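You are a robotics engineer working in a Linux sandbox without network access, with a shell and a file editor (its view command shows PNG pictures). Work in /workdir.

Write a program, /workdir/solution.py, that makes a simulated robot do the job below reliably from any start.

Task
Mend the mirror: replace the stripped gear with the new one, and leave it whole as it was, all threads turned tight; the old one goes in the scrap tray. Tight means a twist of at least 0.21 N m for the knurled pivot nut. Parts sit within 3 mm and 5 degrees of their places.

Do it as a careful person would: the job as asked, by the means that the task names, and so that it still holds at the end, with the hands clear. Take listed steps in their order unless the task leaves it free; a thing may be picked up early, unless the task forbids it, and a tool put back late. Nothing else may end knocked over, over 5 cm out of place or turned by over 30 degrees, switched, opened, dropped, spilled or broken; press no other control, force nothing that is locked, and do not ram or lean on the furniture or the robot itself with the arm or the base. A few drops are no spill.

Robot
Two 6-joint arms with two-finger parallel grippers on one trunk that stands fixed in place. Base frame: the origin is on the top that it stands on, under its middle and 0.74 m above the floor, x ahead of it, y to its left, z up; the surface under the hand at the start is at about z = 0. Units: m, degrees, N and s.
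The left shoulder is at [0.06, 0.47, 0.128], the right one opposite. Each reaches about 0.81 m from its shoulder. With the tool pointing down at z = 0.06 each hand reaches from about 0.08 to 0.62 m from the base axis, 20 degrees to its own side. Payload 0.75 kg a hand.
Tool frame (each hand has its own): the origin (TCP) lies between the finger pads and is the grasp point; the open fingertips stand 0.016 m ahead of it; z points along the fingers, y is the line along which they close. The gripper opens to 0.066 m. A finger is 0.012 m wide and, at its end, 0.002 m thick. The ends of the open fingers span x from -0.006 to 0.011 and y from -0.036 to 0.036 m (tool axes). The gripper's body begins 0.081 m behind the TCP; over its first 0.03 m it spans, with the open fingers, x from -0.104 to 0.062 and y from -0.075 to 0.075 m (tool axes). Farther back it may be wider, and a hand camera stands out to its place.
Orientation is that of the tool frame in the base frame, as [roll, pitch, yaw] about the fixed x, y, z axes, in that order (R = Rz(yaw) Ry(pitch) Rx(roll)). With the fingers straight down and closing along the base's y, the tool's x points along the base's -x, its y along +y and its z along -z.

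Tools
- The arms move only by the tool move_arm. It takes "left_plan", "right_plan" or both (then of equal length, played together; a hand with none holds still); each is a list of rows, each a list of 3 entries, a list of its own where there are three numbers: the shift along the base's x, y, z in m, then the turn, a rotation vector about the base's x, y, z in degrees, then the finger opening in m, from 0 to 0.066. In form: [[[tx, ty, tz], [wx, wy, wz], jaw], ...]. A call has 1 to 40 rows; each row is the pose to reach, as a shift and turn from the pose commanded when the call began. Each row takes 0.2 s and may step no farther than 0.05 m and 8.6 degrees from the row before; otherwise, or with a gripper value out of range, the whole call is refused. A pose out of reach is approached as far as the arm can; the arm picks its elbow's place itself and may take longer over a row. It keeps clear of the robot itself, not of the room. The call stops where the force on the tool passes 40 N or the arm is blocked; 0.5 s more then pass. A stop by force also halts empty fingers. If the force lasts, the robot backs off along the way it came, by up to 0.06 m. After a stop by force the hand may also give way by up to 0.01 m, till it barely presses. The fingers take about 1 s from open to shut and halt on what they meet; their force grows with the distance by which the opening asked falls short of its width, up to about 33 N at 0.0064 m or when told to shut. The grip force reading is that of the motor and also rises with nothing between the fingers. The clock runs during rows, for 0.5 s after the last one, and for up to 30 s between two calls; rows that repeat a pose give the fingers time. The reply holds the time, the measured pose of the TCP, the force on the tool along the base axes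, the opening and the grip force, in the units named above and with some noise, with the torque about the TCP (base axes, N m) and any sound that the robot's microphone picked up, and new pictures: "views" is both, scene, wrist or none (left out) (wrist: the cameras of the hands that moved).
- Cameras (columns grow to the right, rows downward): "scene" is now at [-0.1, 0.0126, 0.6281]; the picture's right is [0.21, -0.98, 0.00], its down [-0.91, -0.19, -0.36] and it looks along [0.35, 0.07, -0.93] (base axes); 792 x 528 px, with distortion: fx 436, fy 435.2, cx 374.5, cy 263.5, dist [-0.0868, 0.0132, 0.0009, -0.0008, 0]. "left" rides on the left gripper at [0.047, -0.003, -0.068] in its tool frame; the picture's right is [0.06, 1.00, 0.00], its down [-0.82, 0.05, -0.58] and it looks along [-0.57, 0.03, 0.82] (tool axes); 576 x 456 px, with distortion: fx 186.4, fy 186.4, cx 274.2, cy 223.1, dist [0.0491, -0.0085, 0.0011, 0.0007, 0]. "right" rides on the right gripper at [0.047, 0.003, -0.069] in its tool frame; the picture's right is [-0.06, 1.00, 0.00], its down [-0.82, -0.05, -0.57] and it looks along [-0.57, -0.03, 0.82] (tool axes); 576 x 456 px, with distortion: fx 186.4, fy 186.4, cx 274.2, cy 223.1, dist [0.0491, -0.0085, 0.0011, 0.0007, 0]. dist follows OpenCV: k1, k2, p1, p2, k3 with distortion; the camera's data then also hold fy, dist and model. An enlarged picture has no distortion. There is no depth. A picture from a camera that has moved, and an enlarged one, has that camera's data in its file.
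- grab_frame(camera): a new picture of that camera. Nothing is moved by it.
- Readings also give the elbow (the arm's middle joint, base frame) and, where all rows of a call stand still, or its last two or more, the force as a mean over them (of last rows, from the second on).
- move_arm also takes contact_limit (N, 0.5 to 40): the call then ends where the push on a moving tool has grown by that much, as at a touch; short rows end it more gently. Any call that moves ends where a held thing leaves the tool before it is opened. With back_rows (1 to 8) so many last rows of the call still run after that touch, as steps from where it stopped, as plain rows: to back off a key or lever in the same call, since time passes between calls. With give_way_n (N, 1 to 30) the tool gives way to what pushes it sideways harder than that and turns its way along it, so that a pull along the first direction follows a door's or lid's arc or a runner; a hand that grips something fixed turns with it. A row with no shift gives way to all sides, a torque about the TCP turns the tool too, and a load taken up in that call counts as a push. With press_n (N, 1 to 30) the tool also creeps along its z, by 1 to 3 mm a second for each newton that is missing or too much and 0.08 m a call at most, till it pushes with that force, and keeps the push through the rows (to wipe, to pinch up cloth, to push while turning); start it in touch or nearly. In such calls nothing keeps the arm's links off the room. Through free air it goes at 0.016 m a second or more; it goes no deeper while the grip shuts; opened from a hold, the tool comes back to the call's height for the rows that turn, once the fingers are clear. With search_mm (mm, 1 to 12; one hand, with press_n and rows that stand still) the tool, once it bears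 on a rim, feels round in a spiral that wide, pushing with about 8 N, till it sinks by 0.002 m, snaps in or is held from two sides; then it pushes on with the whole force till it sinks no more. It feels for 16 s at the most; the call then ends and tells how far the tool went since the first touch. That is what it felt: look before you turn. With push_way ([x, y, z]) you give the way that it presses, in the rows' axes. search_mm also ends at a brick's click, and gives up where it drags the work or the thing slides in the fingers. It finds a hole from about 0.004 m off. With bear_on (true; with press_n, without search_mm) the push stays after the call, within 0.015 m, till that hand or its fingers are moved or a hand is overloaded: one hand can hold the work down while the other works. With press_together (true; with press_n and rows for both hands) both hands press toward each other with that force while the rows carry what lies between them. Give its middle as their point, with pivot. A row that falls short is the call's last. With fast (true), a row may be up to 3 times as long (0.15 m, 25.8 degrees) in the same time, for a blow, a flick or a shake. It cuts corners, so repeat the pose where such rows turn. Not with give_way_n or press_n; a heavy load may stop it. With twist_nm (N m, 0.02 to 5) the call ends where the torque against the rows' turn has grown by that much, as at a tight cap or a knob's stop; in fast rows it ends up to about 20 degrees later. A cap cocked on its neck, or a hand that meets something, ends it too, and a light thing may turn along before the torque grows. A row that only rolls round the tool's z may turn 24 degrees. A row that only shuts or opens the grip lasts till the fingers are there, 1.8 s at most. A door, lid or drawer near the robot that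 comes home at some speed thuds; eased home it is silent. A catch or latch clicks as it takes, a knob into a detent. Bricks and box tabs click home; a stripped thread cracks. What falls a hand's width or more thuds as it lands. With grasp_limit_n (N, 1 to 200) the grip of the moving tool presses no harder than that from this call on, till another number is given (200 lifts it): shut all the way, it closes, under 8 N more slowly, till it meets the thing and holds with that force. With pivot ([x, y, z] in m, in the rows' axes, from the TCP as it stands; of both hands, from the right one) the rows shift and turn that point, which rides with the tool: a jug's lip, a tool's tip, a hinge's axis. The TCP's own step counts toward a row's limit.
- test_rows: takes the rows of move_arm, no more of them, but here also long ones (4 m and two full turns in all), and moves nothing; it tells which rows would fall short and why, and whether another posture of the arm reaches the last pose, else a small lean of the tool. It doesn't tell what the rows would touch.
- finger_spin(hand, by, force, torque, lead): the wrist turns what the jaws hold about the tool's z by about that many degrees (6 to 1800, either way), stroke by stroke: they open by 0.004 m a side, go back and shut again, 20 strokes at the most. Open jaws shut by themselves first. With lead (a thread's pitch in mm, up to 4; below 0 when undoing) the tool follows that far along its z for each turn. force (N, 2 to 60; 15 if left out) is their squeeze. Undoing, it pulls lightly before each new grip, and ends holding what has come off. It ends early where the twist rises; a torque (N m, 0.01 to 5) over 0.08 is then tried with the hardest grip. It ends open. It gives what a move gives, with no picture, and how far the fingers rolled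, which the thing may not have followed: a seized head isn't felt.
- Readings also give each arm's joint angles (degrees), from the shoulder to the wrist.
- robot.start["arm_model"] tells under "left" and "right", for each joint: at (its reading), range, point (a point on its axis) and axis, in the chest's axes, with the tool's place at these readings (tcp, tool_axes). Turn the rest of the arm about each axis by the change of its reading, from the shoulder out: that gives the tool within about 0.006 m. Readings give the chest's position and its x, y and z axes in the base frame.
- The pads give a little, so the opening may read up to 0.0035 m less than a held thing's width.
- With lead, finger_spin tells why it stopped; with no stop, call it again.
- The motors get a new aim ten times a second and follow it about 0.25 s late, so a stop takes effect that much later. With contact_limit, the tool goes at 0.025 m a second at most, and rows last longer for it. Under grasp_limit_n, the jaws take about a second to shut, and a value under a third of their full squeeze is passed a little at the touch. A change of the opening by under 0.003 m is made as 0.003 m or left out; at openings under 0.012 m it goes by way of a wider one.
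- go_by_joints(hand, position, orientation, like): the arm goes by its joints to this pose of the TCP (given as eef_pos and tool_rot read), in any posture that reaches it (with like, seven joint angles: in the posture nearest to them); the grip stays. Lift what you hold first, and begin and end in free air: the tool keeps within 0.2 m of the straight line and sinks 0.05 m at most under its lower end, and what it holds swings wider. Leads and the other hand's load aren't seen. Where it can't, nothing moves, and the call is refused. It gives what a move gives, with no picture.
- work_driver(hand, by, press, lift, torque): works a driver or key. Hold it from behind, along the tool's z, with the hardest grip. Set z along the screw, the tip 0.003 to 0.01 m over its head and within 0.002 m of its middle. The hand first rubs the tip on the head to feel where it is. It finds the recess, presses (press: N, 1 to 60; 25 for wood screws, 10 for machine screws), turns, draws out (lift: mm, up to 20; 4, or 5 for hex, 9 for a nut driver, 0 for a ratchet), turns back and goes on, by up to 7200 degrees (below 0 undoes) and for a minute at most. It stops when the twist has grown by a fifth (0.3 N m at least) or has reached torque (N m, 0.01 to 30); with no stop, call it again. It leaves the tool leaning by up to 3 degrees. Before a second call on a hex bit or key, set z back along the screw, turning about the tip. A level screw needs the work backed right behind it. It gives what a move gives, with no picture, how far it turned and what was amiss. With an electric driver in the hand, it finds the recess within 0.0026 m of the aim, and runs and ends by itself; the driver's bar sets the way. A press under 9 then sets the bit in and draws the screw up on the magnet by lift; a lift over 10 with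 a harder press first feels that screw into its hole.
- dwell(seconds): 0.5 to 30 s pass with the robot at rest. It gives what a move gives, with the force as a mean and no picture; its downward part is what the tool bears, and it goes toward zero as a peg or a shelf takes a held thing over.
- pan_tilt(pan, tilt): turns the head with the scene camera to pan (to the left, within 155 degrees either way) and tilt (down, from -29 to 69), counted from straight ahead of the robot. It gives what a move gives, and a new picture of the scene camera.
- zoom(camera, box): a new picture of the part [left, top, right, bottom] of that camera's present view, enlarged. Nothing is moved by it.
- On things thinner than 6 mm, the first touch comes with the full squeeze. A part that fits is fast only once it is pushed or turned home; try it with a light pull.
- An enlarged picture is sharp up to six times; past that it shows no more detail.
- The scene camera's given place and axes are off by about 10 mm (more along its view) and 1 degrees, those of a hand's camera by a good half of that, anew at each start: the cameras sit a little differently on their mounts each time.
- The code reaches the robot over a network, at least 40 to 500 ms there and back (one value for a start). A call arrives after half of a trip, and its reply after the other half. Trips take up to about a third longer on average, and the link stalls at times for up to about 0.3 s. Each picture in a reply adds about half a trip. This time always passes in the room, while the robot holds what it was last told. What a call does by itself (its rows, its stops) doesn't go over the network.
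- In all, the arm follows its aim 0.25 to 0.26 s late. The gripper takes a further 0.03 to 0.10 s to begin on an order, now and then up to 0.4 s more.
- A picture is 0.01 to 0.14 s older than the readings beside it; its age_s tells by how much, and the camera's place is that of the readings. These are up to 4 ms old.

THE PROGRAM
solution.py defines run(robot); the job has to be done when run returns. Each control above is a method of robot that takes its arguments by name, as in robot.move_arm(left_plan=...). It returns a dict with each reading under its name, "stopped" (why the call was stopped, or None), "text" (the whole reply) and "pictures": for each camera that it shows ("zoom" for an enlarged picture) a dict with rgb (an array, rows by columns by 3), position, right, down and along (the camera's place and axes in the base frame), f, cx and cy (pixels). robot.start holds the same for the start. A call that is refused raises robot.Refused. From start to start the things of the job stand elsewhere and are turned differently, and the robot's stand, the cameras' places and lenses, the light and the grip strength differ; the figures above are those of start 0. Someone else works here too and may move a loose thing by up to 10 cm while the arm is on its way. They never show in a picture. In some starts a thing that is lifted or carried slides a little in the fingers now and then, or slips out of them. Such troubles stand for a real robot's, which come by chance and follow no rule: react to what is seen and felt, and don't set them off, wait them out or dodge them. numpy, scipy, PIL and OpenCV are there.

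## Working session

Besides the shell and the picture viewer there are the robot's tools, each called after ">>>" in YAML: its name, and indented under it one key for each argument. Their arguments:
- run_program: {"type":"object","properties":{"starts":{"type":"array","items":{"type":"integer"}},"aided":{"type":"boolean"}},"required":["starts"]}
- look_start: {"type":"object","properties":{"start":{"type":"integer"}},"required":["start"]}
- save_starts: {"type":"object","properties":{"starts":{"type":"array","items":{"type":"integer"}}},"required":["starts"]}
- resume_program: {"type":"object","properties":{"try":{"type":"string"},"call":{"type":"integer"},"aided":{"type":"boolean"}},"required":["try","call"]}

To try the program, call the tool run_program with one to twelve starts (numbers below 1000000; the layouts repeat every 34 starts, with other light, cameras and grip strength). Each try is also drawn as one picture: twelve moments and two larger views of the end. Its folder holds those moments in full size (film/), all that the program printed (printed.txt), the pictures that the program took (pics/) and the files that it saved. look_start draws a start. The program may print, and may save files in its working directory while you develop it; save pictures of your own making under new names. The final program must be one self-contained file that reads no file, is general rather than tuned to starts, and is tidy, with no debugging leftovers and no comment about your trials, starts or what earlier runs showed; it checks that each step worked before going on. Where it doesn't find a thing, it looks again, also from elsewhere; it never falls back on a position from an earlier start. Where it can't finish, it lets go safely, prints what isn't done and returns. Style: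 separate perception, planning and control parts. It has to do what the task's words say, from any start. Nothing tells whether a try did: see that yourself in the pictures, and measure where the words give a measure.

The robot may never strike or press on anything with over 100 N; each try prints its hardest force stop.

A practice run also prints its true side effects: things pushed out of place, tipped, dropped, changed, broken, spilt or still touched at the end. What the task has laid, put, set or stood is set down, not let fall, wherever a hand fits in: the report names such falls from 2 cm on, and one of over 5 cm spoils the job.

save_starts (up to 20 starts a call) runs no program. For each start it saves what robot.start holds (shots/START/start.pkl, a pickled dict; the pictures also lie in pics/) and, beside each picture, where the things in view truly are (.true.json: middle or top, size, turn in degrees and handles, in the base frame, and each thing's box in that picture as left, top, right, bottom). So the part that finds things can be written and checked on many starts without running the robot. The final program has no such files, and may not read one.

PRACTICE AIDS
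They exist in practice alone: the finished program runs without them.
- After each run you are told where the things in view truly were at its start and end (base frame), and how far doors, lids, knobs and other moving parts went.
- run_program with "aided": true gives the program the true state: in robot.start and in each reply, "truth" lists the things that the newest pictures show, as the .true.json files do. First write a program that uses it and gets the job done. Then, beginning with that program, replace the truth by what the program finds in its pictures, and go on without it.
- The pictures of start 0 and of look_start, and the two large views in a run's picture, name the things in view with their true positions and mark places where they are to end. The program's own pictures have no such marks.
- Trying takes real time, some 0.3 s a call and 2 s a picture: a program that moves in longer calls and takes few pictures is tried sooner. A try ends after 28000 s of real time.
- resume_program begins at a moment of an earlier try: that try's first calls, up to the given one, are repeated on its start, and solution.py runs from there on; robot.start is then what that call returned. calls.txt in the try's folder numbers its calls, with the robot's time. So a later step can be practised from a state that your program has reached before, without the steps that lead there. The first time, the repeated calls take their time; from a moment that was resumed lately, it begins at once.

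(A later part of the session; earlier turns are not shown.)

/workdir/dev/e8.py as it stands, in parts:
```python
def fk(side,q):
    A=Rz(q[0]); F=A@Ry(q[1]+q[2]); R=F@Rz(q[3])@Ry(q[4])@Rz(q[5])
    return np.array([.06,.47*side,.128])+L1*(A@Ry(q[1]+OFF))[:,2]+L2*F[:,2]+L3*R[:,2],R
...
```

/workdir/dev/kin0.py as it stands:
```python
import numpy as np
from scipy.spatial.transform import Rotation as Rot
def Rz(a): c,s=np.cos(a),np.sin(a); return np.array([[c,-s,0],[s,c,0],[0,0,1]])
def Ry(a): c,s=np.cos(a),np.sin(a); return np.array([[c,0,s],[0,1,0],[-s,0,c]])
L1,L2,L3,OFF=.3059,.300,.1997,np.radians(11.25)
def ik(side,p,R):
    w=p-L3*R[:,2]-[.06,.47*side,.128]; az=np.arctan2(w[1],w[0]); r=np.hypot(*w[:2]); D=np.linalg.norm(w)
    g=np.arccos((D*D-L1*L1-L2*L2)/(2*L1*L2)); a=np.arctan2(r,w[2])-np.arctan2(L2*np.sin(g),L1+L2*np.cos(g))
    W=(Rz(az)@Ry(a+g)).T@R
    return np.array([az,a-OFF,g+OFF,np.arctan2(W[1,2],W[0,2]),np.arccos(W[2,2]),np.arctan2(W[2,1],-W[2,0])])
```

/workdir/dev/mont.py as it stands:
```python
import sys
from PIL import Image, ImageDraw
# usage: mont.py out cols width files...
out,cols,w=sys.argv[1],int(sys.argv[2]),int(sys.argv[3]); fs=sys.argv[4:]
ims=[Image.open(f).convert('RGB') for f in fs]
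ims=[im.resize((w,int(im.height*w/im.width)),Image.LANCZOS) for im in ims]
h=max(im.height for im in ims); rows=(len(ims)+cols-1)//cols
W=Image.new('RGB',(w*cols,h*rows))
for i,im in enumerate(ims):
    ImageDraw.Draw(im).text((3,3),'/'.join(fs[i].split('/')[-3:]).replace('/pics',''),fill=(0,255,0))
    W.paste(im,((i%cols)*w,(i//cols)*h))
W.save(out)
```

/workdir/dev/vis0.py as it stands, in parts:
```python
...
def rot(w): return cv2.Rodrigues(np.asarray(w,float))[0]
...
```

View /tmp/m.png

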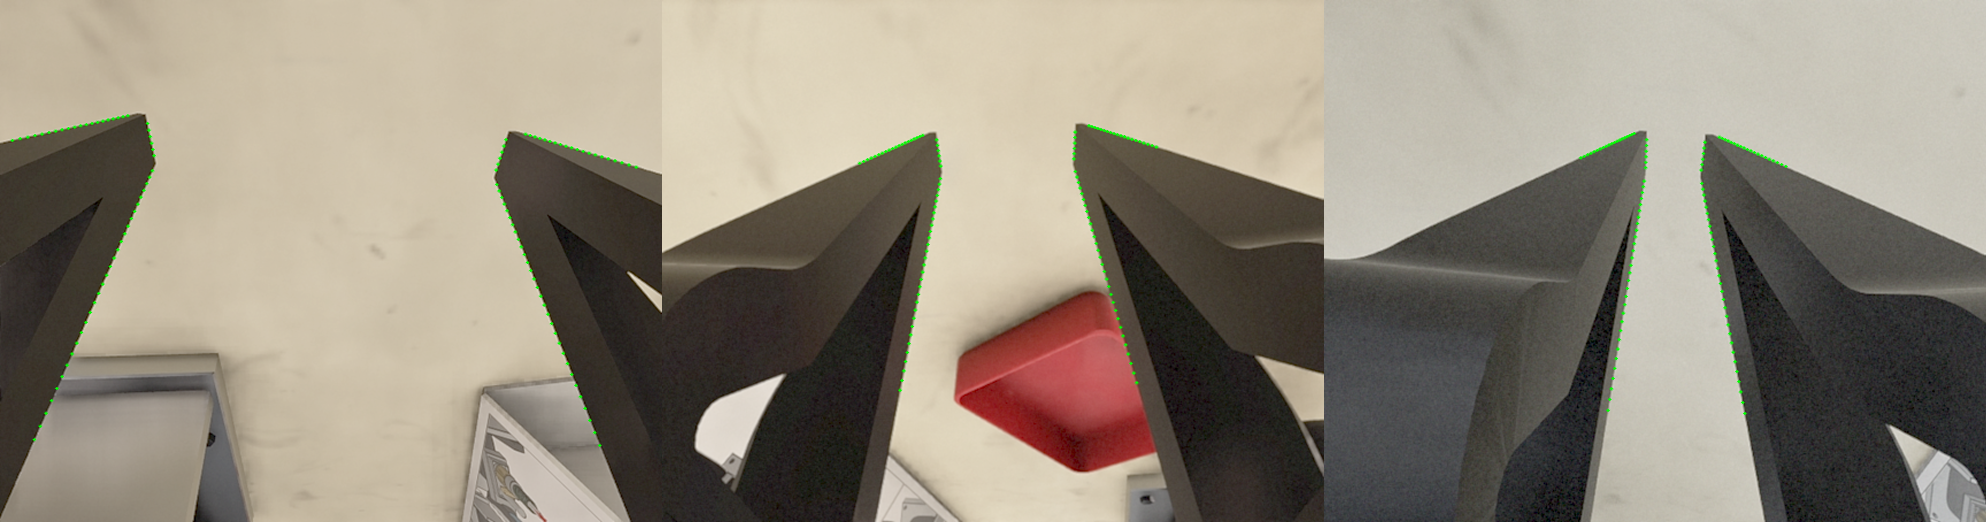

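```bash
cd /workdir && cat dev/ba3.py; cat dev/ba2.py | head -50; cat dev/e7.py
```

```text
import sys; sys.path.insert(0,'dev')
import ba1
from ba1 import *
from scipy.sparse import lil_matrix
M,V0=pickle.load(open('/tmp/ba2.pkl','rb')); M.update(rf=.015,zr=.068,rb=.0053)
views=pickle.load(open('/tmp/views.pkl','rb'))
near={112:109,119:103,125:122,128:103,131:134,33:25,86:25}
num=lambda v:int(v.name.split('/')[-1][:3])
byn={num(v):v for v in V0.values()}
for v,st in views:
    if num(v) in byn: v.R,v.t=byn[num(v)].R,byn[num(v)].t
    elif num(v) in(33,86,125,131,119):
        o=byn[near[num(v)]]; v.R=o.R@o.R0.T@v.R0; dt=o.t-o.t0
        if num(v) in(33,86): v.t=v.t0+dt
        else: v.t=v.t0+np.array([.0065,-.0055,-.009])+v.R0@byn[103].R0.T@np.array([.0065,0,0])
def visible(v,st,m):
    P,T,G=sketch(m,st); px=v.proj(P); h,w=v.rgb.shape[:2]
    ok=(px[:,0]>5)&(px[:,0]<w-6)&(px[:,1]>5)&(px[:,1]<h-6)&~hidden(v.t,P,*occ(m,st))
    i=np.clip(px.astype(int),0,[w-1,h-1]); ok&=~v.mask[i[:,1],i[:,0]]
    return P,T,G,ok
def match(v,st,m,reach,skip=()):
    P,T,G,ok=visible(v,st,m); ok&=~np.isin(G,skip); idx=np.nonzero(ok)[0]; px=v.proj(P[ok]); t=v.proj(P[ok]+T[ok]*1e-5)-px; t/=np.linalg.norm(t,axis=1)[:,None]
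    n,s,d=profiles(v,px,t,reach); mag=np.minimum(np.linalg.norm(d,axis=2),.5)
    sc=mag*np.exp(-.5*(s/(reach*.6))**2); pk=np.zeros_like(mag,bool); pk[:,1:-1]=(mag[:,1:-1]>=mag[:,2:])&(mag[:,1:-1]>mag[:,:-2]); j=np.argmax(sc*pk,1); r=np.arange(len(j)); good=pk[r,j]&(mag[r,j]>.015)
    j=np.clip(j,1,len(s)-2); a,b,c=mag[r,j-1],mag[r,j],mag[r,j+1]; off=s[j]+.25*(a-c)/np.minimum(a-2*b+c,-1e-9)
    return idx[good],(px+n*off[:,None])[good],n[good],G[ok][good]
def solve(free,reach,skip=()):
    ms=[match(v,st,M,reach,skip) for v,st in views]; nf=len(free); base=[(v.R,v.t) for v,_ in views]
    def res(x):
        m=dict(M,**dict(zip(free,x))); out=[]; S={st:sketch(m,st)[0] for st in('bare','nut','ring')}
        for i,(v,st) in enumerate(views):
            d=x[nf+6*i:nf+6+6*i]; idx,q,n,G=ms[i]
            out.append(((v.proj(S[st][idx],rot(d[:3])@base[i][0],base[i][1]+d[3:])-q)*n).sum(1))
        return np.concatenate(out)
    ln=[len(m[0]) for m in ms]; sp=lil_matrix((sum(ln),nf+6*len(views))); sp[:,:nf]=1; o=0
    for i,l in enumerate(ln): sp[o:o+l,nf+6*i:nf+6+6*i]=1; o+=l
    x=np.r_[[M[k] for k in free],np.zeros(6*len(views))]
    from scipy.optimize._numdiff import approx_derivative
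    for it in range(5):
        r=res(x); J=approx_derivative(res,x,'2-point',abs_step=1e-6,sparsity=sp).toarray(); w=1/(1+(r/(reach*.2))**2)
        x=x-np.linalg.solve(J.T@(w[:,None]*J)+np.eye(len(x))*1e3,J.T@(w*r))
    M.update(zip(free,x))
    for i,(v,st) in enumerate(views): d=x[nf+6*i:nf+6+6*i]; v.R,v.t=rot(d[:3])@base[i][0],base[i][1]+d[3:]
    r=res(x); G=np.concatenate([m[3] for m in ms]); return {g:round(float(np.median(abs(r[G==g]))),2) for g in set(G.tolist())}
for reach in(12,8,5): solve([],reach,('ro','ri','fl'))
free='ua uc vb zb rb ue ve ze ug vg zg ro0 ro1 rov zr ri0 ri1 riv rf zf rp zp'.split()
for reach in(5,5,4,3,3,3): q=solve(free,reach)
print(q); print({k:round(float(M[k]),4) for k in free})
for v,st in views: print(num(v),Rot.from_matrix(v.R@v.R0.T).as_rotvec(degrees=True).round(2),((v.t-v.t0)*1e3).round(1))
pickle.dump((M,views),open('/tmp/ba3.pkl','wb'))
ims=[draw(v,(lambda P,T,G,ok:P[ok])(*visible(v,st,M)),scale=1.3)[:590,:748] for v,st in views if num(v) in(106,125,33,86)]
cv2.imwrite('/tmp/m.png',np.vstack([np.hstack(ims[i:i+2]) for i in range(0,4,2)])[:,:,::-1])
import sys; sys.path.insert(0,'dev')
from ba1 import *
exec(open('dev/ba0.py').read().split('Rf=')[0].split('obs=')[1].join(['obs=','']))
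D='runs/011_start0/pics/'
O={f'{D}{k}_zoom':{n:(np.array(p)-o)*(1.98 if k==206 else 1.44) for n,p in pp.items()} for k,(o,pp) in obs.items()}
def add(path,o,s,**pp): O.setdefault(path,{}).update({n:(np.array(p)-o)*s for n,p in pp.items()})
add(D+'106_zoom',(0,0),.72,C=(264,472),D=(511,474),E=(238,503),F=(538,505),P=(424,186),H=(549,8),R0=(276,36),R1=(531,47),R2=(305,443),R3=(484,445),I0=(296,58),I1=(511,67),M=(400,428),W0=(321,337),W1=(479,340))
add(D+'134_zoom',(800,0),.72,B=(990,186),D=(1438,204),A=(1038,497),F=(1495,153),E=(1397,527),P=(1149,505),H=(1033,277),G=(1060,500),R1=(1057,300),R3=(1376,311),I1=(1072,317),I3=(1363,323),M=(1336,441),W1=(1265,342),W0=(1256,491))
add(D+'206_zoom',(0,630),.99,A=(132,1032),B=(227,810),P=(307,819),G=(195,953),H=(252,818),R0=(216,939),R2=(431,1003),R3=(473,893),M=(424,903),W1=(393,870),W0=(361,962),E=(548,1069))
N='runs/005_start0/pics/025_zoom'
add(N,(700,0),576/700,C=(894,358),D=(1125,360),E=(869,385),F=(1147,386),G=(905,28),H=(1145,36),P=(1042,266),R0=(923,62),R1=(1131,68),n0=(950,255),n1=(1130,255),n2=(1040,167),n3=(1040,343))
V={k:View(k) for k in O}
M.update(uw=.025,vw=.018,zw=.075)
free='ua uc vb zb ue ve ze ug vg ro0 ro1 rov zr ri0 ri1 riv um zm zp uw vw zw'.split()
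def pts(m):
    g=lambda *a:tuple(m[x] if isinstance(x,str) and x[0]!='-' else -m[x[1:]] if isinstance(x,str) else x for x in a)
    return dict(A=g('ua','-vb','zb'),B=g('ua','vb','zb'),C=g('uc','-vb','zb'),D=g('uc','vb','zb'),E=g('ue','-ve','ze'),F=g('ue','ve','ze'),G=g('ug','-vg','zg'),H=g('ug','vg','zg'),M=g('um',0,'zm'),P=g(0,0,'zp'),
      R0=g('ro0','-rov','zr'),R1=g('ro0','rov','zr'),R2=g('ro1','-rov','zr'),R3=g('ro1','rov','zr'),I0=g('ri0','-riv','zr'),I1=g('ri0','riv','zr'),I3=g('ri1','riv','zr'),W0=g('uw','-vw','zw'),W1=g('uw','vw','zw'))
nf=len(free)
def res(x):
    m=dict(M,**dict(zip(free,x))); P=pts(m); out=[]
    for i,(k,v) in enumerate(V.items()):
        d=x[nf+6*i:nf+6+6*i]; v.R=rot(d[:3])@v.R0; v.t=v.t0+d[3:]
        for n,p in O[k].items():
            if n[0]=='n': out.append((np.linalg.norm(v.onz(p,.1305)[0,:2])-.016)*8e3)
            else: out+=list(v.proj(np.array(P[n]))[0]-p)
        out+=list(d[3:]/.03)+list(d[:3]/.1)
    return np.array(out)
r=least_squares(res,np.r_[[M[k] for k in free],np.zeros(6*len(V))],x_scale=.01,loss='soft_l1'); res(r.x)
M.update(zip(free,r.x)); print({k:round(float(M[k]),4) for k in free},np.sqrt(np.mean(r.fun**2)))
for i,k in enumerate(V): d=r.x[nf+6*i:nf+6+6*i]; print(k,np.degrees(d[:3]).round(1),(d[3:]*1e3).round(1))
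pickle.dump((M,V),open('/tmp/ba2.pkl','wb'))
def run(robot):
    b=Bot(robot); h='left'; b.jaw[h]=.066
    X=np.array([.139,.101,0])
    b.go(h,X+[0,0,.2],down(90),jaw=.066)
    def shot():
        b.call('grab_frame',camera='left')
        b.call('zoom',camera='left',box=[130,0,420,230])
    shot()
    for az,d in((90,(0,-.04,.16)),(90,(0,.02,.16)),(90,(.04,0,.16)),(90,(-.03,0,.16)),(135,(0,0,.16)),(180,(0,0,.16)),(225,(0,0,.16)),(135,(0,0,.19)),(45,(0,0,.16)),(0,(0,0,.16)),(0,(.1,-.05,.2)),(0,(.1,0.08,.12)),(90,(.1,.1,.3)),(90,(0,0,.3))):
        b.go(h,X+d,down(az)); shot()
    # fine motion
    b.go(h,X+[0,0,.16],down(90))
    for ax in range(3):
        for s in (1,-1):
            for i in range(7):
                d=np.zeros(3); d[ax]=s*.001
                b.go(h,b.cmd[h][0]+d,tag='f%d'%ax,hold=0)
    for i in range(3):
        b.call('dwell',seconds=2); b.show(h,'dwell')
    b.go(h,X+[0,0,.19],step=.005); 
    for i in range(3):
        b.call('dwell',seconds=2); b.show(h,'dwell')
    b.go(h,X+[0,0,.16],step=.005); b.go(h,X+[0,0,.19],step=.005,contact_limit=12); b.go(h,X+[0,0,.16],step=.005,contact_limit=12)
    b.go(h,X+[0,0,.22],step=.03);b.go(h,X+[0,0,.16],step=.03)
    b.go(h,[.25,.3,.3])
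    b.call('pan_tilt',pan=20,tilt=69)
    b.call('zoom',camera='scene',box=[300,170,500,303])
    b.call('zoom',camera='scene',box=[430,190,630,323])
    save()
```

```bash
cd /workdir && cat > dev/he1.py <<'E'
import sys,pickle; sys.path.insert(0,'dev')
from vis0 import *
from kin0 import *
from scipy.optimize import least_squares
exec(open('dev/e8.py').read().split('class J')[0])
M,views=pickle.load(open('/tmp/ba3.pkl','rb')); m,X,NOM=pickle.load(open('/tmp/fing.pkl','rb'))
R0,t0=NOM[('012_start0','left')]; xf=X[('012_start0','left')]
Rf=np.array([[0,1,0],[-1,0,0],[0,0,1.]]); tf=np.array([.135,.1,0])
D=[]
for v,st in views:
    k=int(v.name.split('/')[-1][:3])
    if k in(206,207,125,131,119): continue
    Rr=Rf@v.R0@R0.T; pr=Rf@v.t0+tf-Rr@t0
    D.append((k,pr,Rr,Rf@v.t+tf,Rf@v.R,ik(1,pr,Rr)))
def res(z,mode):
    out=[]
    for k,pr,Rr,tc,Rc,q in D:
        if mode=='world': R=rot(z[6:9])@Rr; p=pr+z[9:12]
        elif mode=='joint': p,R=fk(1,q+z[6:12])
        elif mode=='both': p,R=fk(1,q+z[6:12]); p=p+z[12:15]
        out.append(np.r_[(p+R@(t0+z[3:6])-tc)*1e3,Rot.from_matrix(R@rot(z[:3])@R0@Rc.T).as_rotvec(degrees=True)*2])
    return np.r_[np.ravel(out),z[:3]/.012*.3,z[6:]*.3/.05]
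for mode in('world','joint','both'):
    r=least_squares(res,np.zeros(15),args=(mode,),x_scale=.01,loss='soft_l1'); z=r.x
    print(mode,'cam',np.degrees(z[:3]),z[3:6]*1e3,'par',np.degrees(z[6:12]),z[9:]*1e3)
    for d,e in zip(D,r.fun[:6*len(D)].reshape(-1,6)): print('  ',d[0],d[1].round(3),np.degrees(d[5]).round(0),(e/[1,1,1,2,2,2]).round(1))
print('fingers',np.degrees(xf[:3]),xf[3:]*1e3)
E
python3 dev/he1.py
```

```text
world cam [-0.794  -0.2729  0.0788] [-6.6325  0.0428 -6.0542] par [-1.9591 -1.2669 -1.9622 -0.2508 -0.4711 -0.9601] [ -4.3767  -8.2215 -16.7561   0.       0.       0.    ]
   103 [0.137 0.1   0.188] [-78.   5.  92.   0.  85.  12.] [-0.3 -0.3 -0.2  0.  -0.1 -0.1]
   106 [0.137 0.064 0.156] [-79.  12.  88.   0.  81.  11.] [ 0.1  0.7 -0.6 -0.1 -0.1 -0.2]
   109 [0.138 0.118 0.155] [-78.   2. 101.  -0.  77.  12.] [-0.2 -0.1 -0.2 -0.  -0.  -0. ]
   112 [0.177 0.101 0.159] [-72.   7.  95.  -0.  79.  18.] [-0.   0.2 -0.1 -0.2  0.4  0.1]
   115 [0.109 0.098 0.153] [-82.   5.  98.   0.  78.   8.] [ 0.7 -0.   0.4  0.1 -0.1  0.1]
   122 [0.137 0.101 0.157] [-78.   5.  97.   1.  79. -79.] [ 0.   0.2  0.2 -0.1 -0.   0.1]
   128 [0.138 0.099 0.179] [-78.   5.  93.   1.  84. -34.] [-0.2 -0.1  0.5 -0.1  0.  -0. ]
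   134 [0.137 0.1   0.157] [-78.   5.  97.  -0.  79. 102.] [ 0.1  0.  -0.1  0.1  0.1  0.2]
   146 [0.138 0.1   0.297] [-78.   6.  70.  -0. 105.  12.] [-1.1 -0.5 -0.9  0.1 -0.2 -0.5]
   25 [0.134 0.102 0.173] [-79.   4.  96.   0.  81.  11.] [ 0.4  0.2  0.3 -0.1  0.1  0. ]
   33 [0.138 0.102 0.133] [-78.   6. 101.   0.  73.  12.] [ 0.2 -0.6  0.4  0.3 -0.   0.2]
   86 [0.141 0.101 0.161] [-78.   5.  97.   0.  78.  12.] [ 0.   0.2  0.1 -0.  -0.   0. ]
joint cam [-0.7963 -0.2679  0.027 ] [-6.529  -0.0887 11.6112] par [-1.3689 -0.1712  0.0597  0.8852 -2.071   0.4703] [ 15.4488 -36.1461   8.2086   0.       0.       0.    ]
   103 [0.137 0.1   0.188] [-78.   5.  92.   0.  85.  12.] [-0.3 -0.  -0.3  0.  -0.1 -0. ]
   106 [0.137 0.064 0.156] [-79.  12.  88.   0.  81.  11.] [-0.9  0.7 -0.6 -0.1 -0.1 -0.2]
   109 [0.138 0.118 0.155] [-78.   2. 101.  -0.  77.  12.] [ 0.3 -0.  -0.3 -0.  -0.  -0. ]
   112 [0.177 0.101 0.159] [-72.   7.  95.  -0.  79.  18.] [ 0.4 -0.5  0.  -0.1  0.1  0.1]
   115 [0.109 0.098 0.153] [-82.   5.  98.   0.  78.   8.] [0.3 0.6 0.3 0.  0.1 0. ]
   122 [0.137 0.101 0.157] [-78.   5.  97.   1.  79. -79.] [ 0.1  0.1  0.2 -0.1 -0.   0.1]
   128 [0.138 0.099 0.179] [-78.   5.  93.   1.  84. -34.] [-0.2  0.2  0.4 -0.1  0.  -0. ]
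   134 [0.137 0.1   0.157] [-78.   5.  97.  -0.  79. 102.] [ 0.2  0.1 -0.2  0.   0.   0.2]
   146 [0.138 0.1   0.297] [-78.   6.  70.  -0. 105.  12.] [-1.4 -0.4 -0.9  0.1 -0.2 -0.2]
   25 [0.134 0.102 0.173] [-79.   4.  96.   0.  81.  11.] [ 0.5  0.2  0.4 -0.1  0.1  0. ]
   33 [0.138 0.102 0.133] [-78.   6. 101.   0.  73.  12.] [ 0.4 -0.8  0.5  0.3 -0.   0.1]
   86 [0.141 0.101 0.161] [-78.   5.  97.   0.  78.  12.] [ 0.1 -0.1  0.2 -0.  -0.1 -0. ]
both cam [-0.7827 -0.2772  0.0804] [-6.6241  0.0507 -4.7695] par [-0.3752 -0.6805  0.5864  0.8751 -2.0985  1.4113] [ 15.2726 -36.6256  24.6322  -5.7164  -4.1332 -17.0631]
   103 [0.137 0.1   0.188] [-78.   5.  92.   0.  85.  12.] [-0.3 -0.2 -0.3  0.  -0.1 -0. ]
   106 [0.137 0.064 0.156] [-79.  12.  88.   0.  81.  11.] [-0.2  0.5 -0.3 -0.1 -0.1 -0.2]
   109 [0.138 0.118 0.155] [-78.   2. 101.  -0.  77.  12.] [-0.  -0.1 -0.4 -0.  -0.  -0. ]
   112 [0.177 0.101 0.159] [-72.   7.  95.  -0.  79.  18.] [ 0.1  0.1  0.1 -0.1  0.1  0.1]
   115 [0.109 0.098 0.153] [-82.   5.  98.   0.  78.   8.] [ 0.6 -0.   0.3  0.   0.1  0. ]
   122 [0.137 0.101 0.157] [-78.   5.  97.   1.  79. -79.] [ 0.   0.2  0.2 -0.1 -0.   0.1]
   128 [0.138 0.099 0.179] [-78.   5.  93.   1.  84. -34.] [-0.2 -0.1  0.4 -0.1  0.  -0. ]
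   134 [0.137 0.1   0.157] [-78.   5.  97.  -0.  79. 102.] [ 0.1  0.  -0.2  0.1  0.   0.2]
   146 [0.138 0.1   0.297] [-78.   6.  70.  -0. 105.  12.] [-1.4 -0.3 -0.9  0.1 -0.2 -0.2]
   25 [0.134 0.102 0.173] [-79.   4.  96.   0.  81.  11.] [ 0.4  0.2  0.3 -0.1  0.1  0. ]
   33 [0.138 0.102 0.133] [-78.   6. 101.   0.  73.  12.] [ 0.3 -0.7  0.5  0.3 -0.   0.1]
   86 [0.141 0.101 0.161] [-78.   5.  97.   0.  78.  12.] [ 0.   0.2  0.1 -0.  -0.1 -0. ]
fingers [-1.0271 -0.4544  0.1873] [-9.2404 -0.3619 11.5682]
```

```bash
cd /workdir
ls runs/005_start0/pics/*.png runs/004_start0/pics/*.png runs/003_start0/pics/*.png | sed 's/runs.//;s/_start0.pics//' | tr '\n' ' '; python3 dev/mont.py /tmp/m.png 4 500 runs/005_start0/pics/00[1-9]*.png runs/005_start0/pics/01*.png runs/011_start0/pics/14[0-6]*.png
```

```text
003/000_left.png 003/000_right.png 003/000_scene.png 003/001_scene.png 003/002_zoom.png 003/003_zoom.png 003/004_zoom.png 003/005_zoom.png 003/006_zoom.png 003/007_zoom.png 004/000_left.png 004/000_right.png 004/000_scene.png 004/001_scene.png 004/003_left.png 004/003_scene.png 004/004_zoom.png 004/005_left.png 004/005_scene.png 004/006_zoom.png 004/008_left.png 004/008_scene.png 004/012_left.png 004/012_scene.png 004/016_left.png 005/000_left.png 005/000_right.png 005/000_scene.png 005/001_scene.png 005/004_left.png 005/006_left.png 005/006_scene.png 005/007_left.png 005/014_left.png 005/014_scene.png 005/016_left.png 005/016_scene.png 005/018_left.png 005/018_scene.png 005/020_scene.png 005/021_zoom.png 005/022_left.png 005/023_left.png 005/024_left.png 005/025_zoom.png 
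```

View /tmp/m.png

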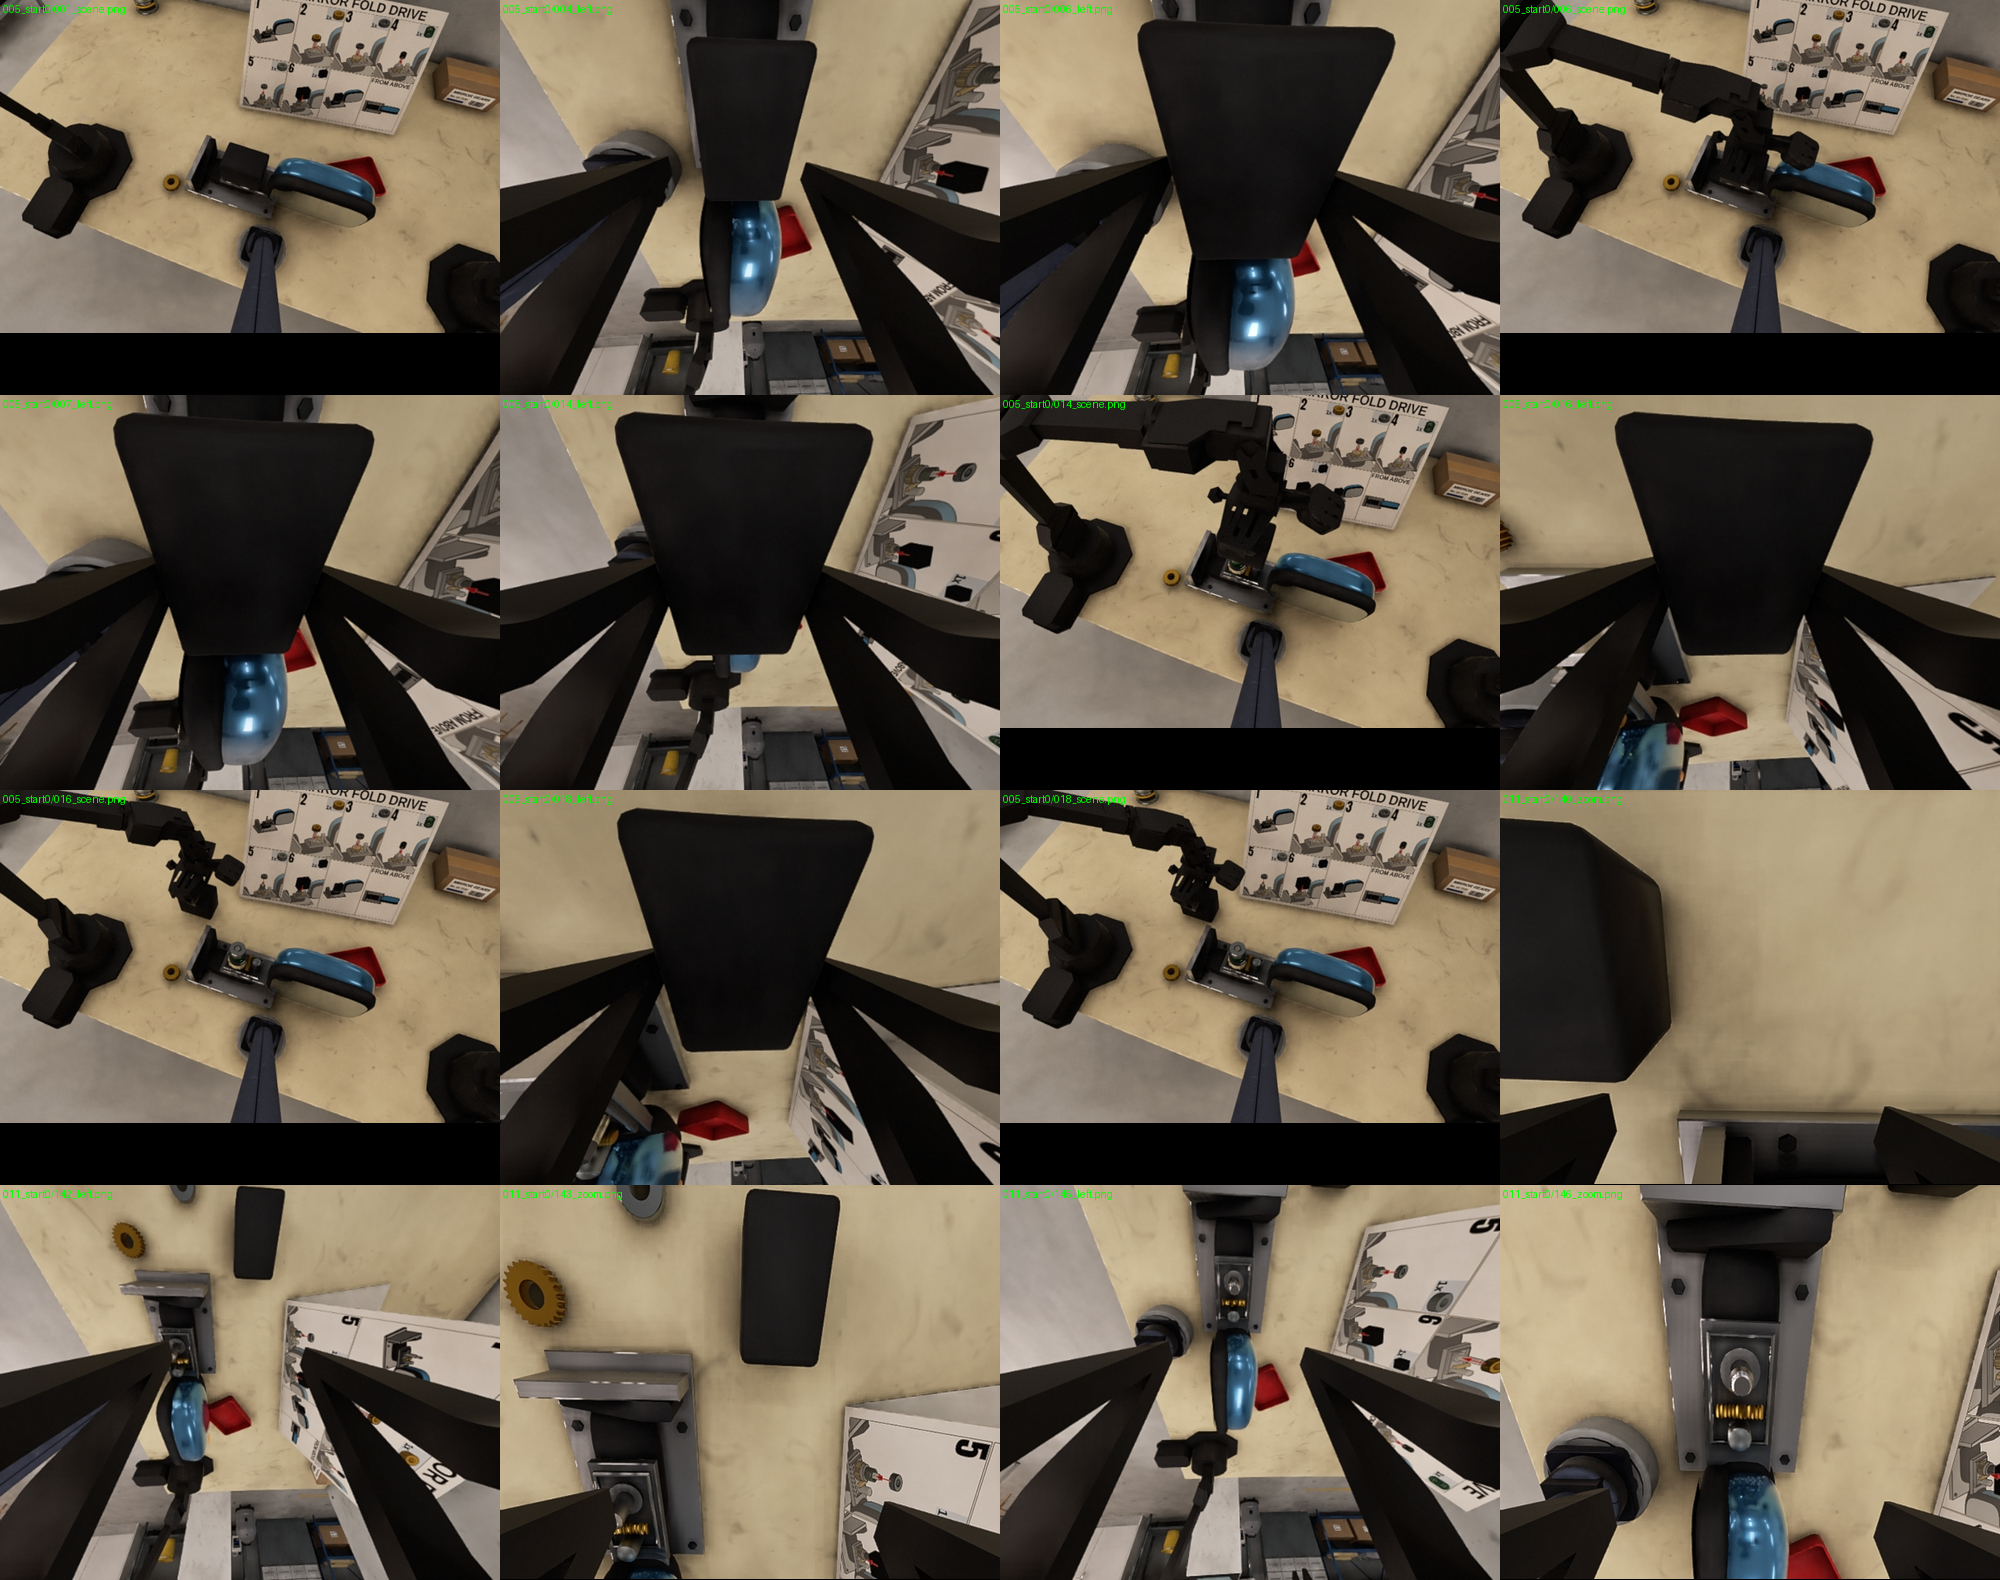

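```bash
cd /workdir && python3 dev/mont.py /tmp/m.png 3 660 runs/010_start0/pics/{065,074,078,086,090,098}_zoom.png runs/005_start0/pics/025_zoom.png runs/011_start0/pics/{106,137}_zoom.png
```

```text
(no output)
```

View /tmp/m.png

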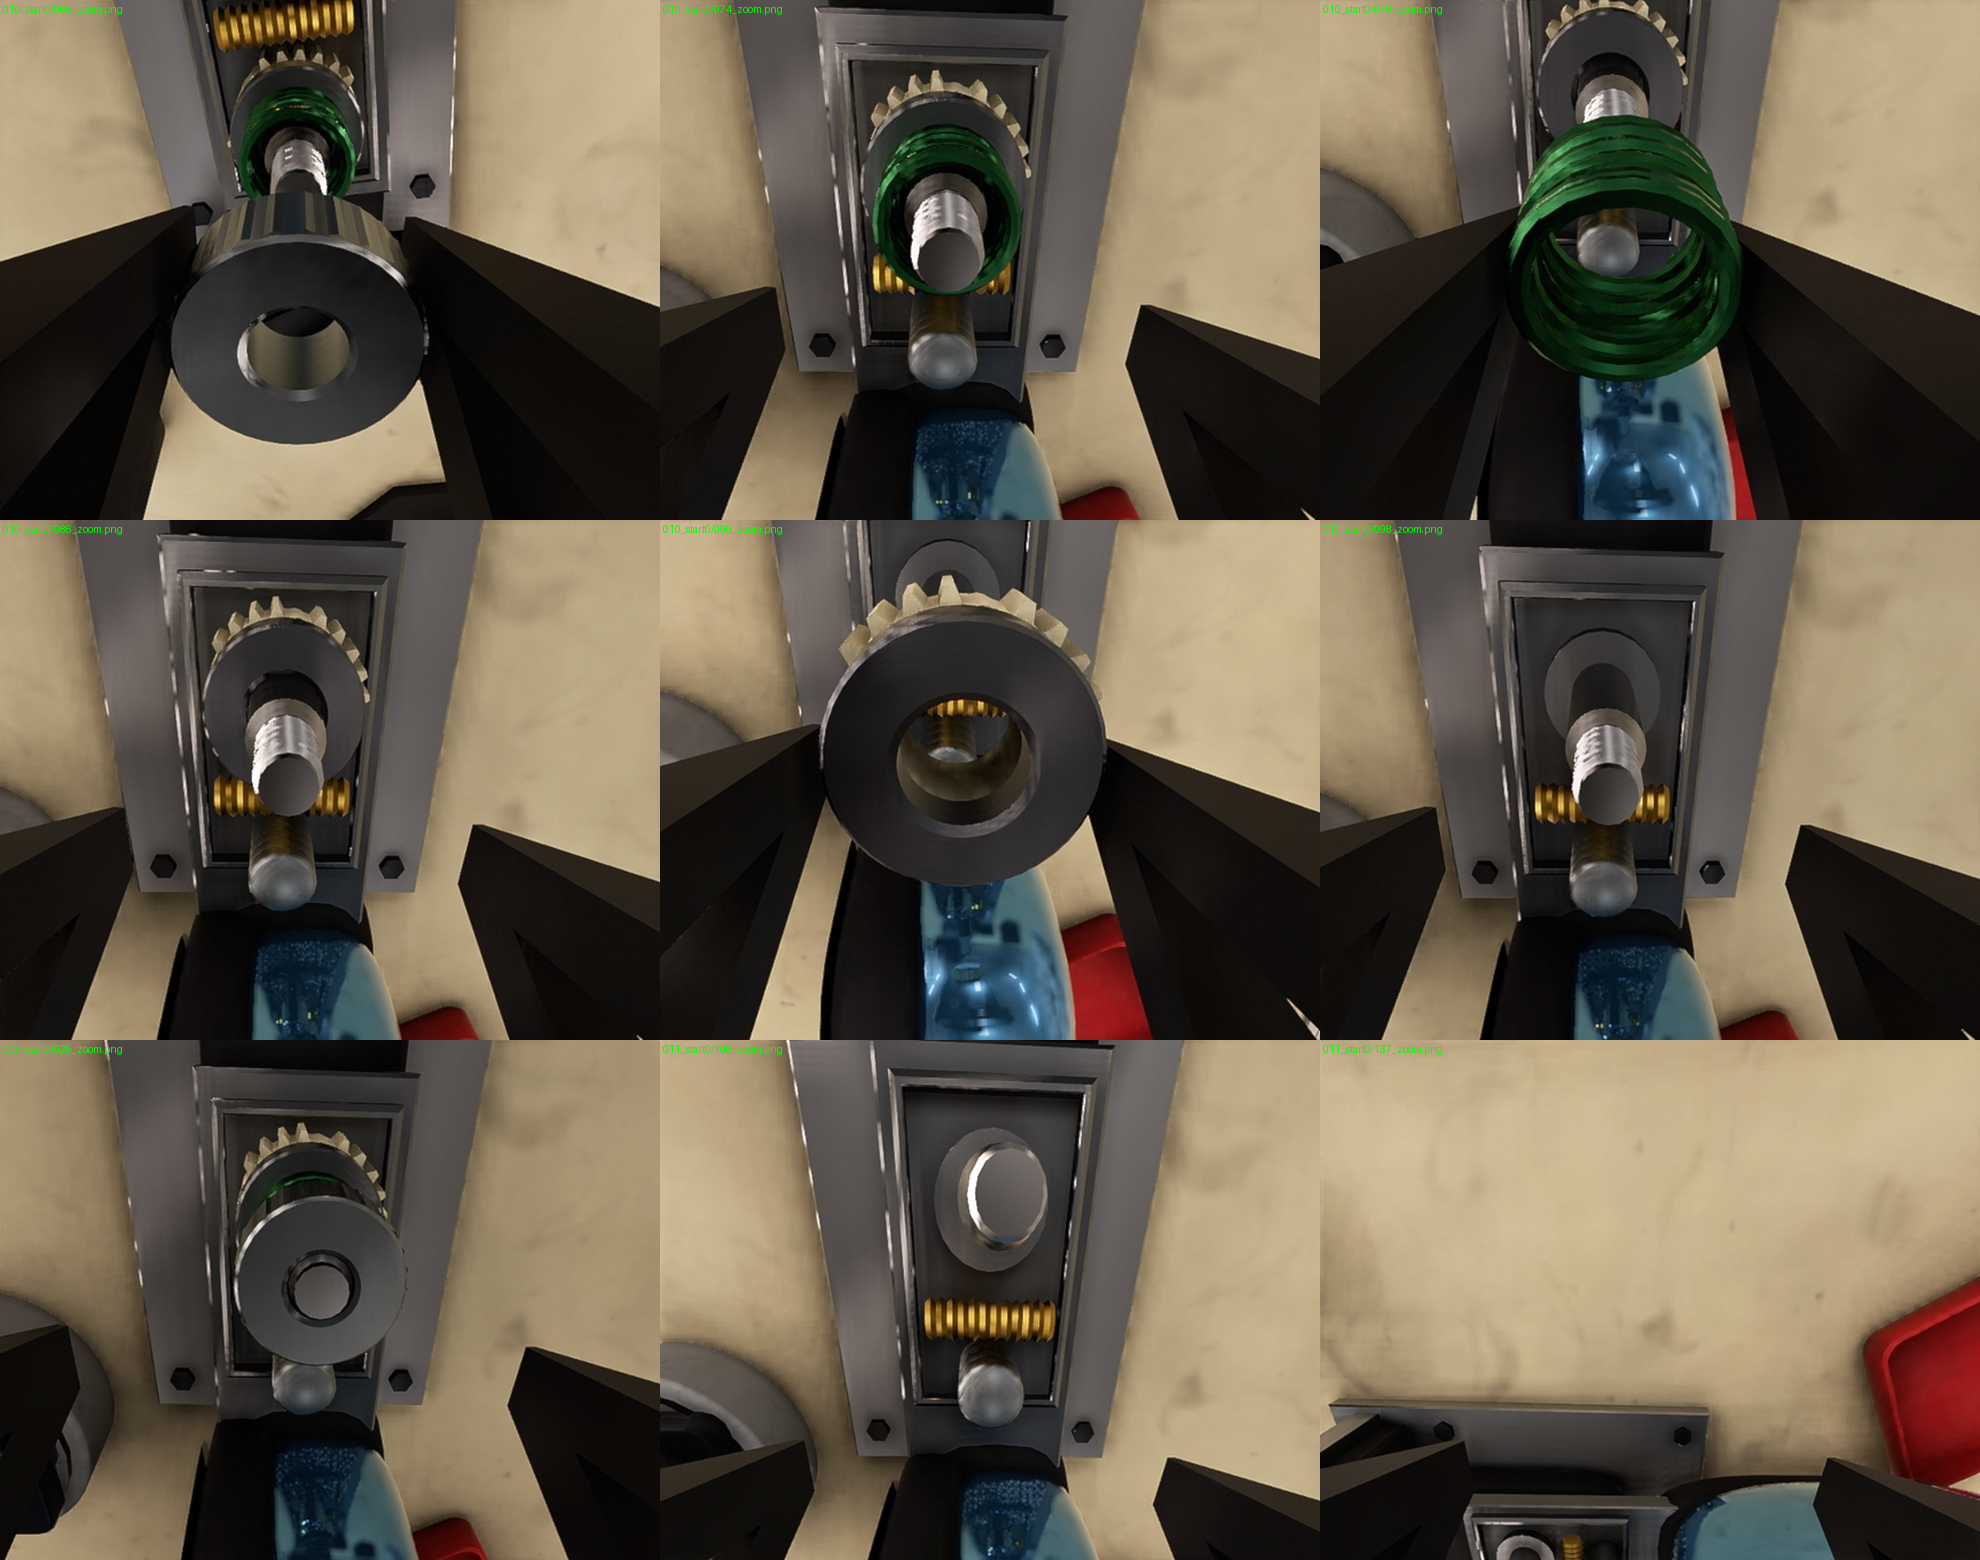

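```bash
cd /workdir && python3 - <<'E'
import pickle,numpy as np
s=pickle.load(open('shots/0/start.pkl','rb'))
print([k for k in s])
for j in s['arm_model']['left']['joints'] if isinstance(s['arm_model']['left'],dict) and 'joints' in s['arm_model']['left'] else s['arm_model']['left'].items(): print(j)
print({k:(v if k!='rgb' else v.shape) for k,v in s['pictures']['left'].items()})
for i in range(20):
    s=pickle.load(open(f'shots/{i}/start.pkl','rb')); print(i,s['left_eef_pos'],s['left_tool_rot'],s['right_eef_pos'],s['pictures']['scene']['position'],s['pictures']['scene']['f'],s['pictures']['left']['f'],s['pictures']['right']['f'],s['arm_model']['left']['joints'][1]['point'] if 'joints' in s['arm_model']['left'] else '')
L=pickle.load(open('runs/012_start0/log.pkl','rb'))
for n,a,r in L:
    if n=='zoom': print(list(r)); break
for n,a,r in L:
    if n=='move_arm': print(r['text'][:900]); break
E
```

```text
['stopped', 'text', 'clock', 'left_eef_pos', 'left_tool_rot', 'left_contact_force', 'left_ft_torque', 'left_finger_gap', 'left_gripper_force', 'left_joint angles', 'left_elbow', 'right_eef_pos', 'right_tool_rot', 'right_contact_force', 'right_ft_torque', 'right_finger_gap', 'right_gripper_force', 'right_joint angles', 'right_elbow', 'chest position', 'chest axes', 'head pan, tilt', 'pictures', 'arm_model']
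('at', [10.57, -7.33, 0.01, 86.07, 0.01, 102.1, 10.51])
('range', [[-175.0, 175.0], [-104.0, 70.0], [0.0, 0.0], [2.0, 178.0], [-175.0, 175.0], [-105.0, 126.0], [-175.0, 175.0]])
('point', [[0.06, 0.47, -0.048], [0.06, 0.47, 0.0], [0.06, 0.47, 0.0], [0.0804, 0.4662, 0.3052], [0.2732, 0.4302, 0.3443], [0.3696, 0.4122, 0.3638], [0.3681, 0.4125, 0.2591]])
('axis', [[0.0, 0.0, -1.0], [0.1834, 0.983, 0.0], [0.0, 0.0, 0.0], [0.1834, 0.983, 0.0], [-0.9641, 0.1799, -0.1954], [0.1835, 0.983, -0.0001], [0.0143, -0.0025, 0.9999]])
('slides', [False, False, False, False, False, False, False])
('tcp', [0.3669, 0.4127, 0.1641])
('tool_axes', [[-0.9999, 0.0003, 0.0135], [0.0003, 1.0, 0.0025], [-0.0135, 0.0025, -0.9999]])
{'position': array([0.3205, 0.4098, 0.3613]), 'right': array([-0.0602,  0.9982,  0.0024]), 'down': array([0.8235, 0.0482, 0.5653]), 'along': array([ 0.5641,  0.036 , -0.8249]), 'f': 186.4, 'cx': 274.2, 'cy': 223.1, 'fy': 186.4, 'dist': array([ 0.0491, -0.0085,  0.0011,  0.0007,  0.    ]), 'model': 'radial', 'age_s': 0.035, 'rgb': (456, 576, 3)}
0 [0.367, 0.4127, 0.2922] [179.9, -0.8, -180.0] [0.3007, -0.4704, 0.3256] [-0.1     0.0126  0.6281] 436.0 186.4 186.4 
1 [0.2907, 0.2017, 0.2916] [179.3, -0.5, 179.8] [0.3005, -0.4699, 0.3248] [-0.0989 -0.0053  0.6281] 437.2 186.4 186.4 
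2 [0.3965, 0.4709, 0.2869] [179.8, -0.8, 179.9] [0.2793, -0.2166, 0.2917] [-0.0988  0.0039  0.6281] 372.9 186.4 186.4 
3 [0.3429, 0.396, 0.2927] [179.9, -0.7, 179.9] [0.3007, -0.4699, 0.3253] [-0.0924 -0.0076  0.6331] 473.8 186.4 186.4 
4 [0.3734, 0.4668, 0.2922] [179.9, -0.7, -179.9] [0.3008, -0.4701, 0.325] [-0.0989  0.0062  0.6281] 461.9 186.4 186.4 
5 [0.3968, 0.4697, 0.2867] [179.9, -0.8, 179.6] [0.314, -0.3427, 0.2925] [-0.0856 -0.0018  0.6388] 431.3 186.4 186.4 
6 [0.3007, 0.4704, 0.3248] [-179.9, -0.7, 179.9] [0.2693, -0.3198, 0.3525] [-0.0987  0.0038  0.6281] 397.8 186.4 186.4 
7 [0.2735, 0.3174, 0.3468] [179.5, -0.5, -180.0] [0.3008, -0.4694, 0.3251] [-0.1017 -0.0194  0.6281] 406.4 186.4 186.4 
8 [0.2967, 0.2954, 0.3309] [179.5, -0.5, 179.9] [0.3008, -0.4702, 0.3254] [-0.0887 -0.0127  0.6369] 420.4 186.4 186.4 
9 [0.3127, 0.3257, 0.2929] [179.7, -0.5, 180.0] [0.3005, -0.47, 0.3251] [-0.0865 -0.0185  0.64  ] 424.4 186.4 186.4 
10 [0.273, 0.0934, 0.2912] [179.3, -0.4, 179.8] [0.3027, -0.1824, 0.32] [-9.860e-02  6.000e-04  6.281e-01] 477.0 186.4 186.4 
11 [0.3968, 0.4704, 0.2862] [179.9, -0.8, 179.9] [0.3489, -0.3132, 0.2922] [-0.085   0.0087  0.6397] 391.0 186.4 186.4 
12 [0.2527, 0.3343, 0.3511] [179.5, -0.5, -180.0] [0.3004, -0.4702, 0.325] [-0.0989  0.0065  0.6281] 462.1 186.4 186.4 
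13 [0.3124, 0.3141, 0.2928] [179.7, -0.6, -180.0] [0.3005, -0.4697, 0.325] [-0.0994  0.0162  0.629 ] 414.4 186.4 186.4 
14 [0.2683, 0.1057, 0.2914] [179.3, -0.4, 179.6] [0.3003, -0.1856, 0.292] [-0.0929  0.0119  0.6332] 420.2 186.4 186.4 
15 [0.2753, 0.0862, 0.2914] [179.4, -0.5, 179.7] [0.2844, -0.21, 0.2923] [-0.0982 -0.002   0.6284] 370.1 186.4 186.4 
16 [0.3007, 0.47, 0.3246] [179.9, -0.7, 180.0] [0.2974, -0.3612, 0.328] [-0.0889  0.0024  0.6357] 475.7 186.4 186.4 
17 [0.3001, 0.4697, 0.3247] [179.9, -0.7, 179.7] [0.2782, -0.3126, 0.3217] [-0.0989  0.0163  0.6295] 468.9 186.4 186.4 
18 [0.2445, 0.3392, 0.3594] [179.7, -0.6, 179.9] [0.3008, -0.4694, 0.3248] [-0.0864 -0.0124  0.6389] 368.0 186.4 186.4 
19 [0.3008, 0.4698, 0.3248] [179.9, -0.7, -180.0] [0.2892, -0.3033, 0.3487] [-0.1005 -0.0149  0.6281] 409.5 186.4 186.4 
['stopped', 'text', '2.01 times; it has an f, cx and cy of its own', 'truth']
clock: 2.6
left_eef_pos: [0.1977, 0.2226, 0.2995]
left_tool_rot: [180.0, 0.2, 134.8]
left_contact_force: [-2.7, 5.1, -7.1]
left_ft_torque: [-0.2, -0.02, -0.02]
left_finger_gap: 0.0659
left_gripper_force: 0.0
left_joint angles: [60.9, -13.1, 0.0, 90.5, 0.0, 102.5, 15.6]
left_elbow: [0.0551, 0.4789, 0.434]
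right_eef_pos: [0.3007, -0.4704, 0.3257]
right_tool_rot: [-179.9, -0.6, -179.9]
right_contact_force: [-2.2, 0.0, -2.3]
right_ft_torque: [-0.01, -0.19, -0.02]
right_finger_gap: 0.0659
right_gripper_force: 0.1
right_joint angles: [0.0, -19.1, 0.0, 90.8, -0.1, 109.0, -0.2]
right_elbow: [0.0179, -0.4701, 0.4311]
left joints allow a turn about the tool's z of: [190.0, -160.0]
chest position: [0.0002, -0.0001, 0.1278]
chest axes: [[1.0, 0.0, 0.0], [0.0, 1.0, 0.0], [0.0, 0.0, 1.0]]
head pan, tilt: [11.9, 68.8]
```

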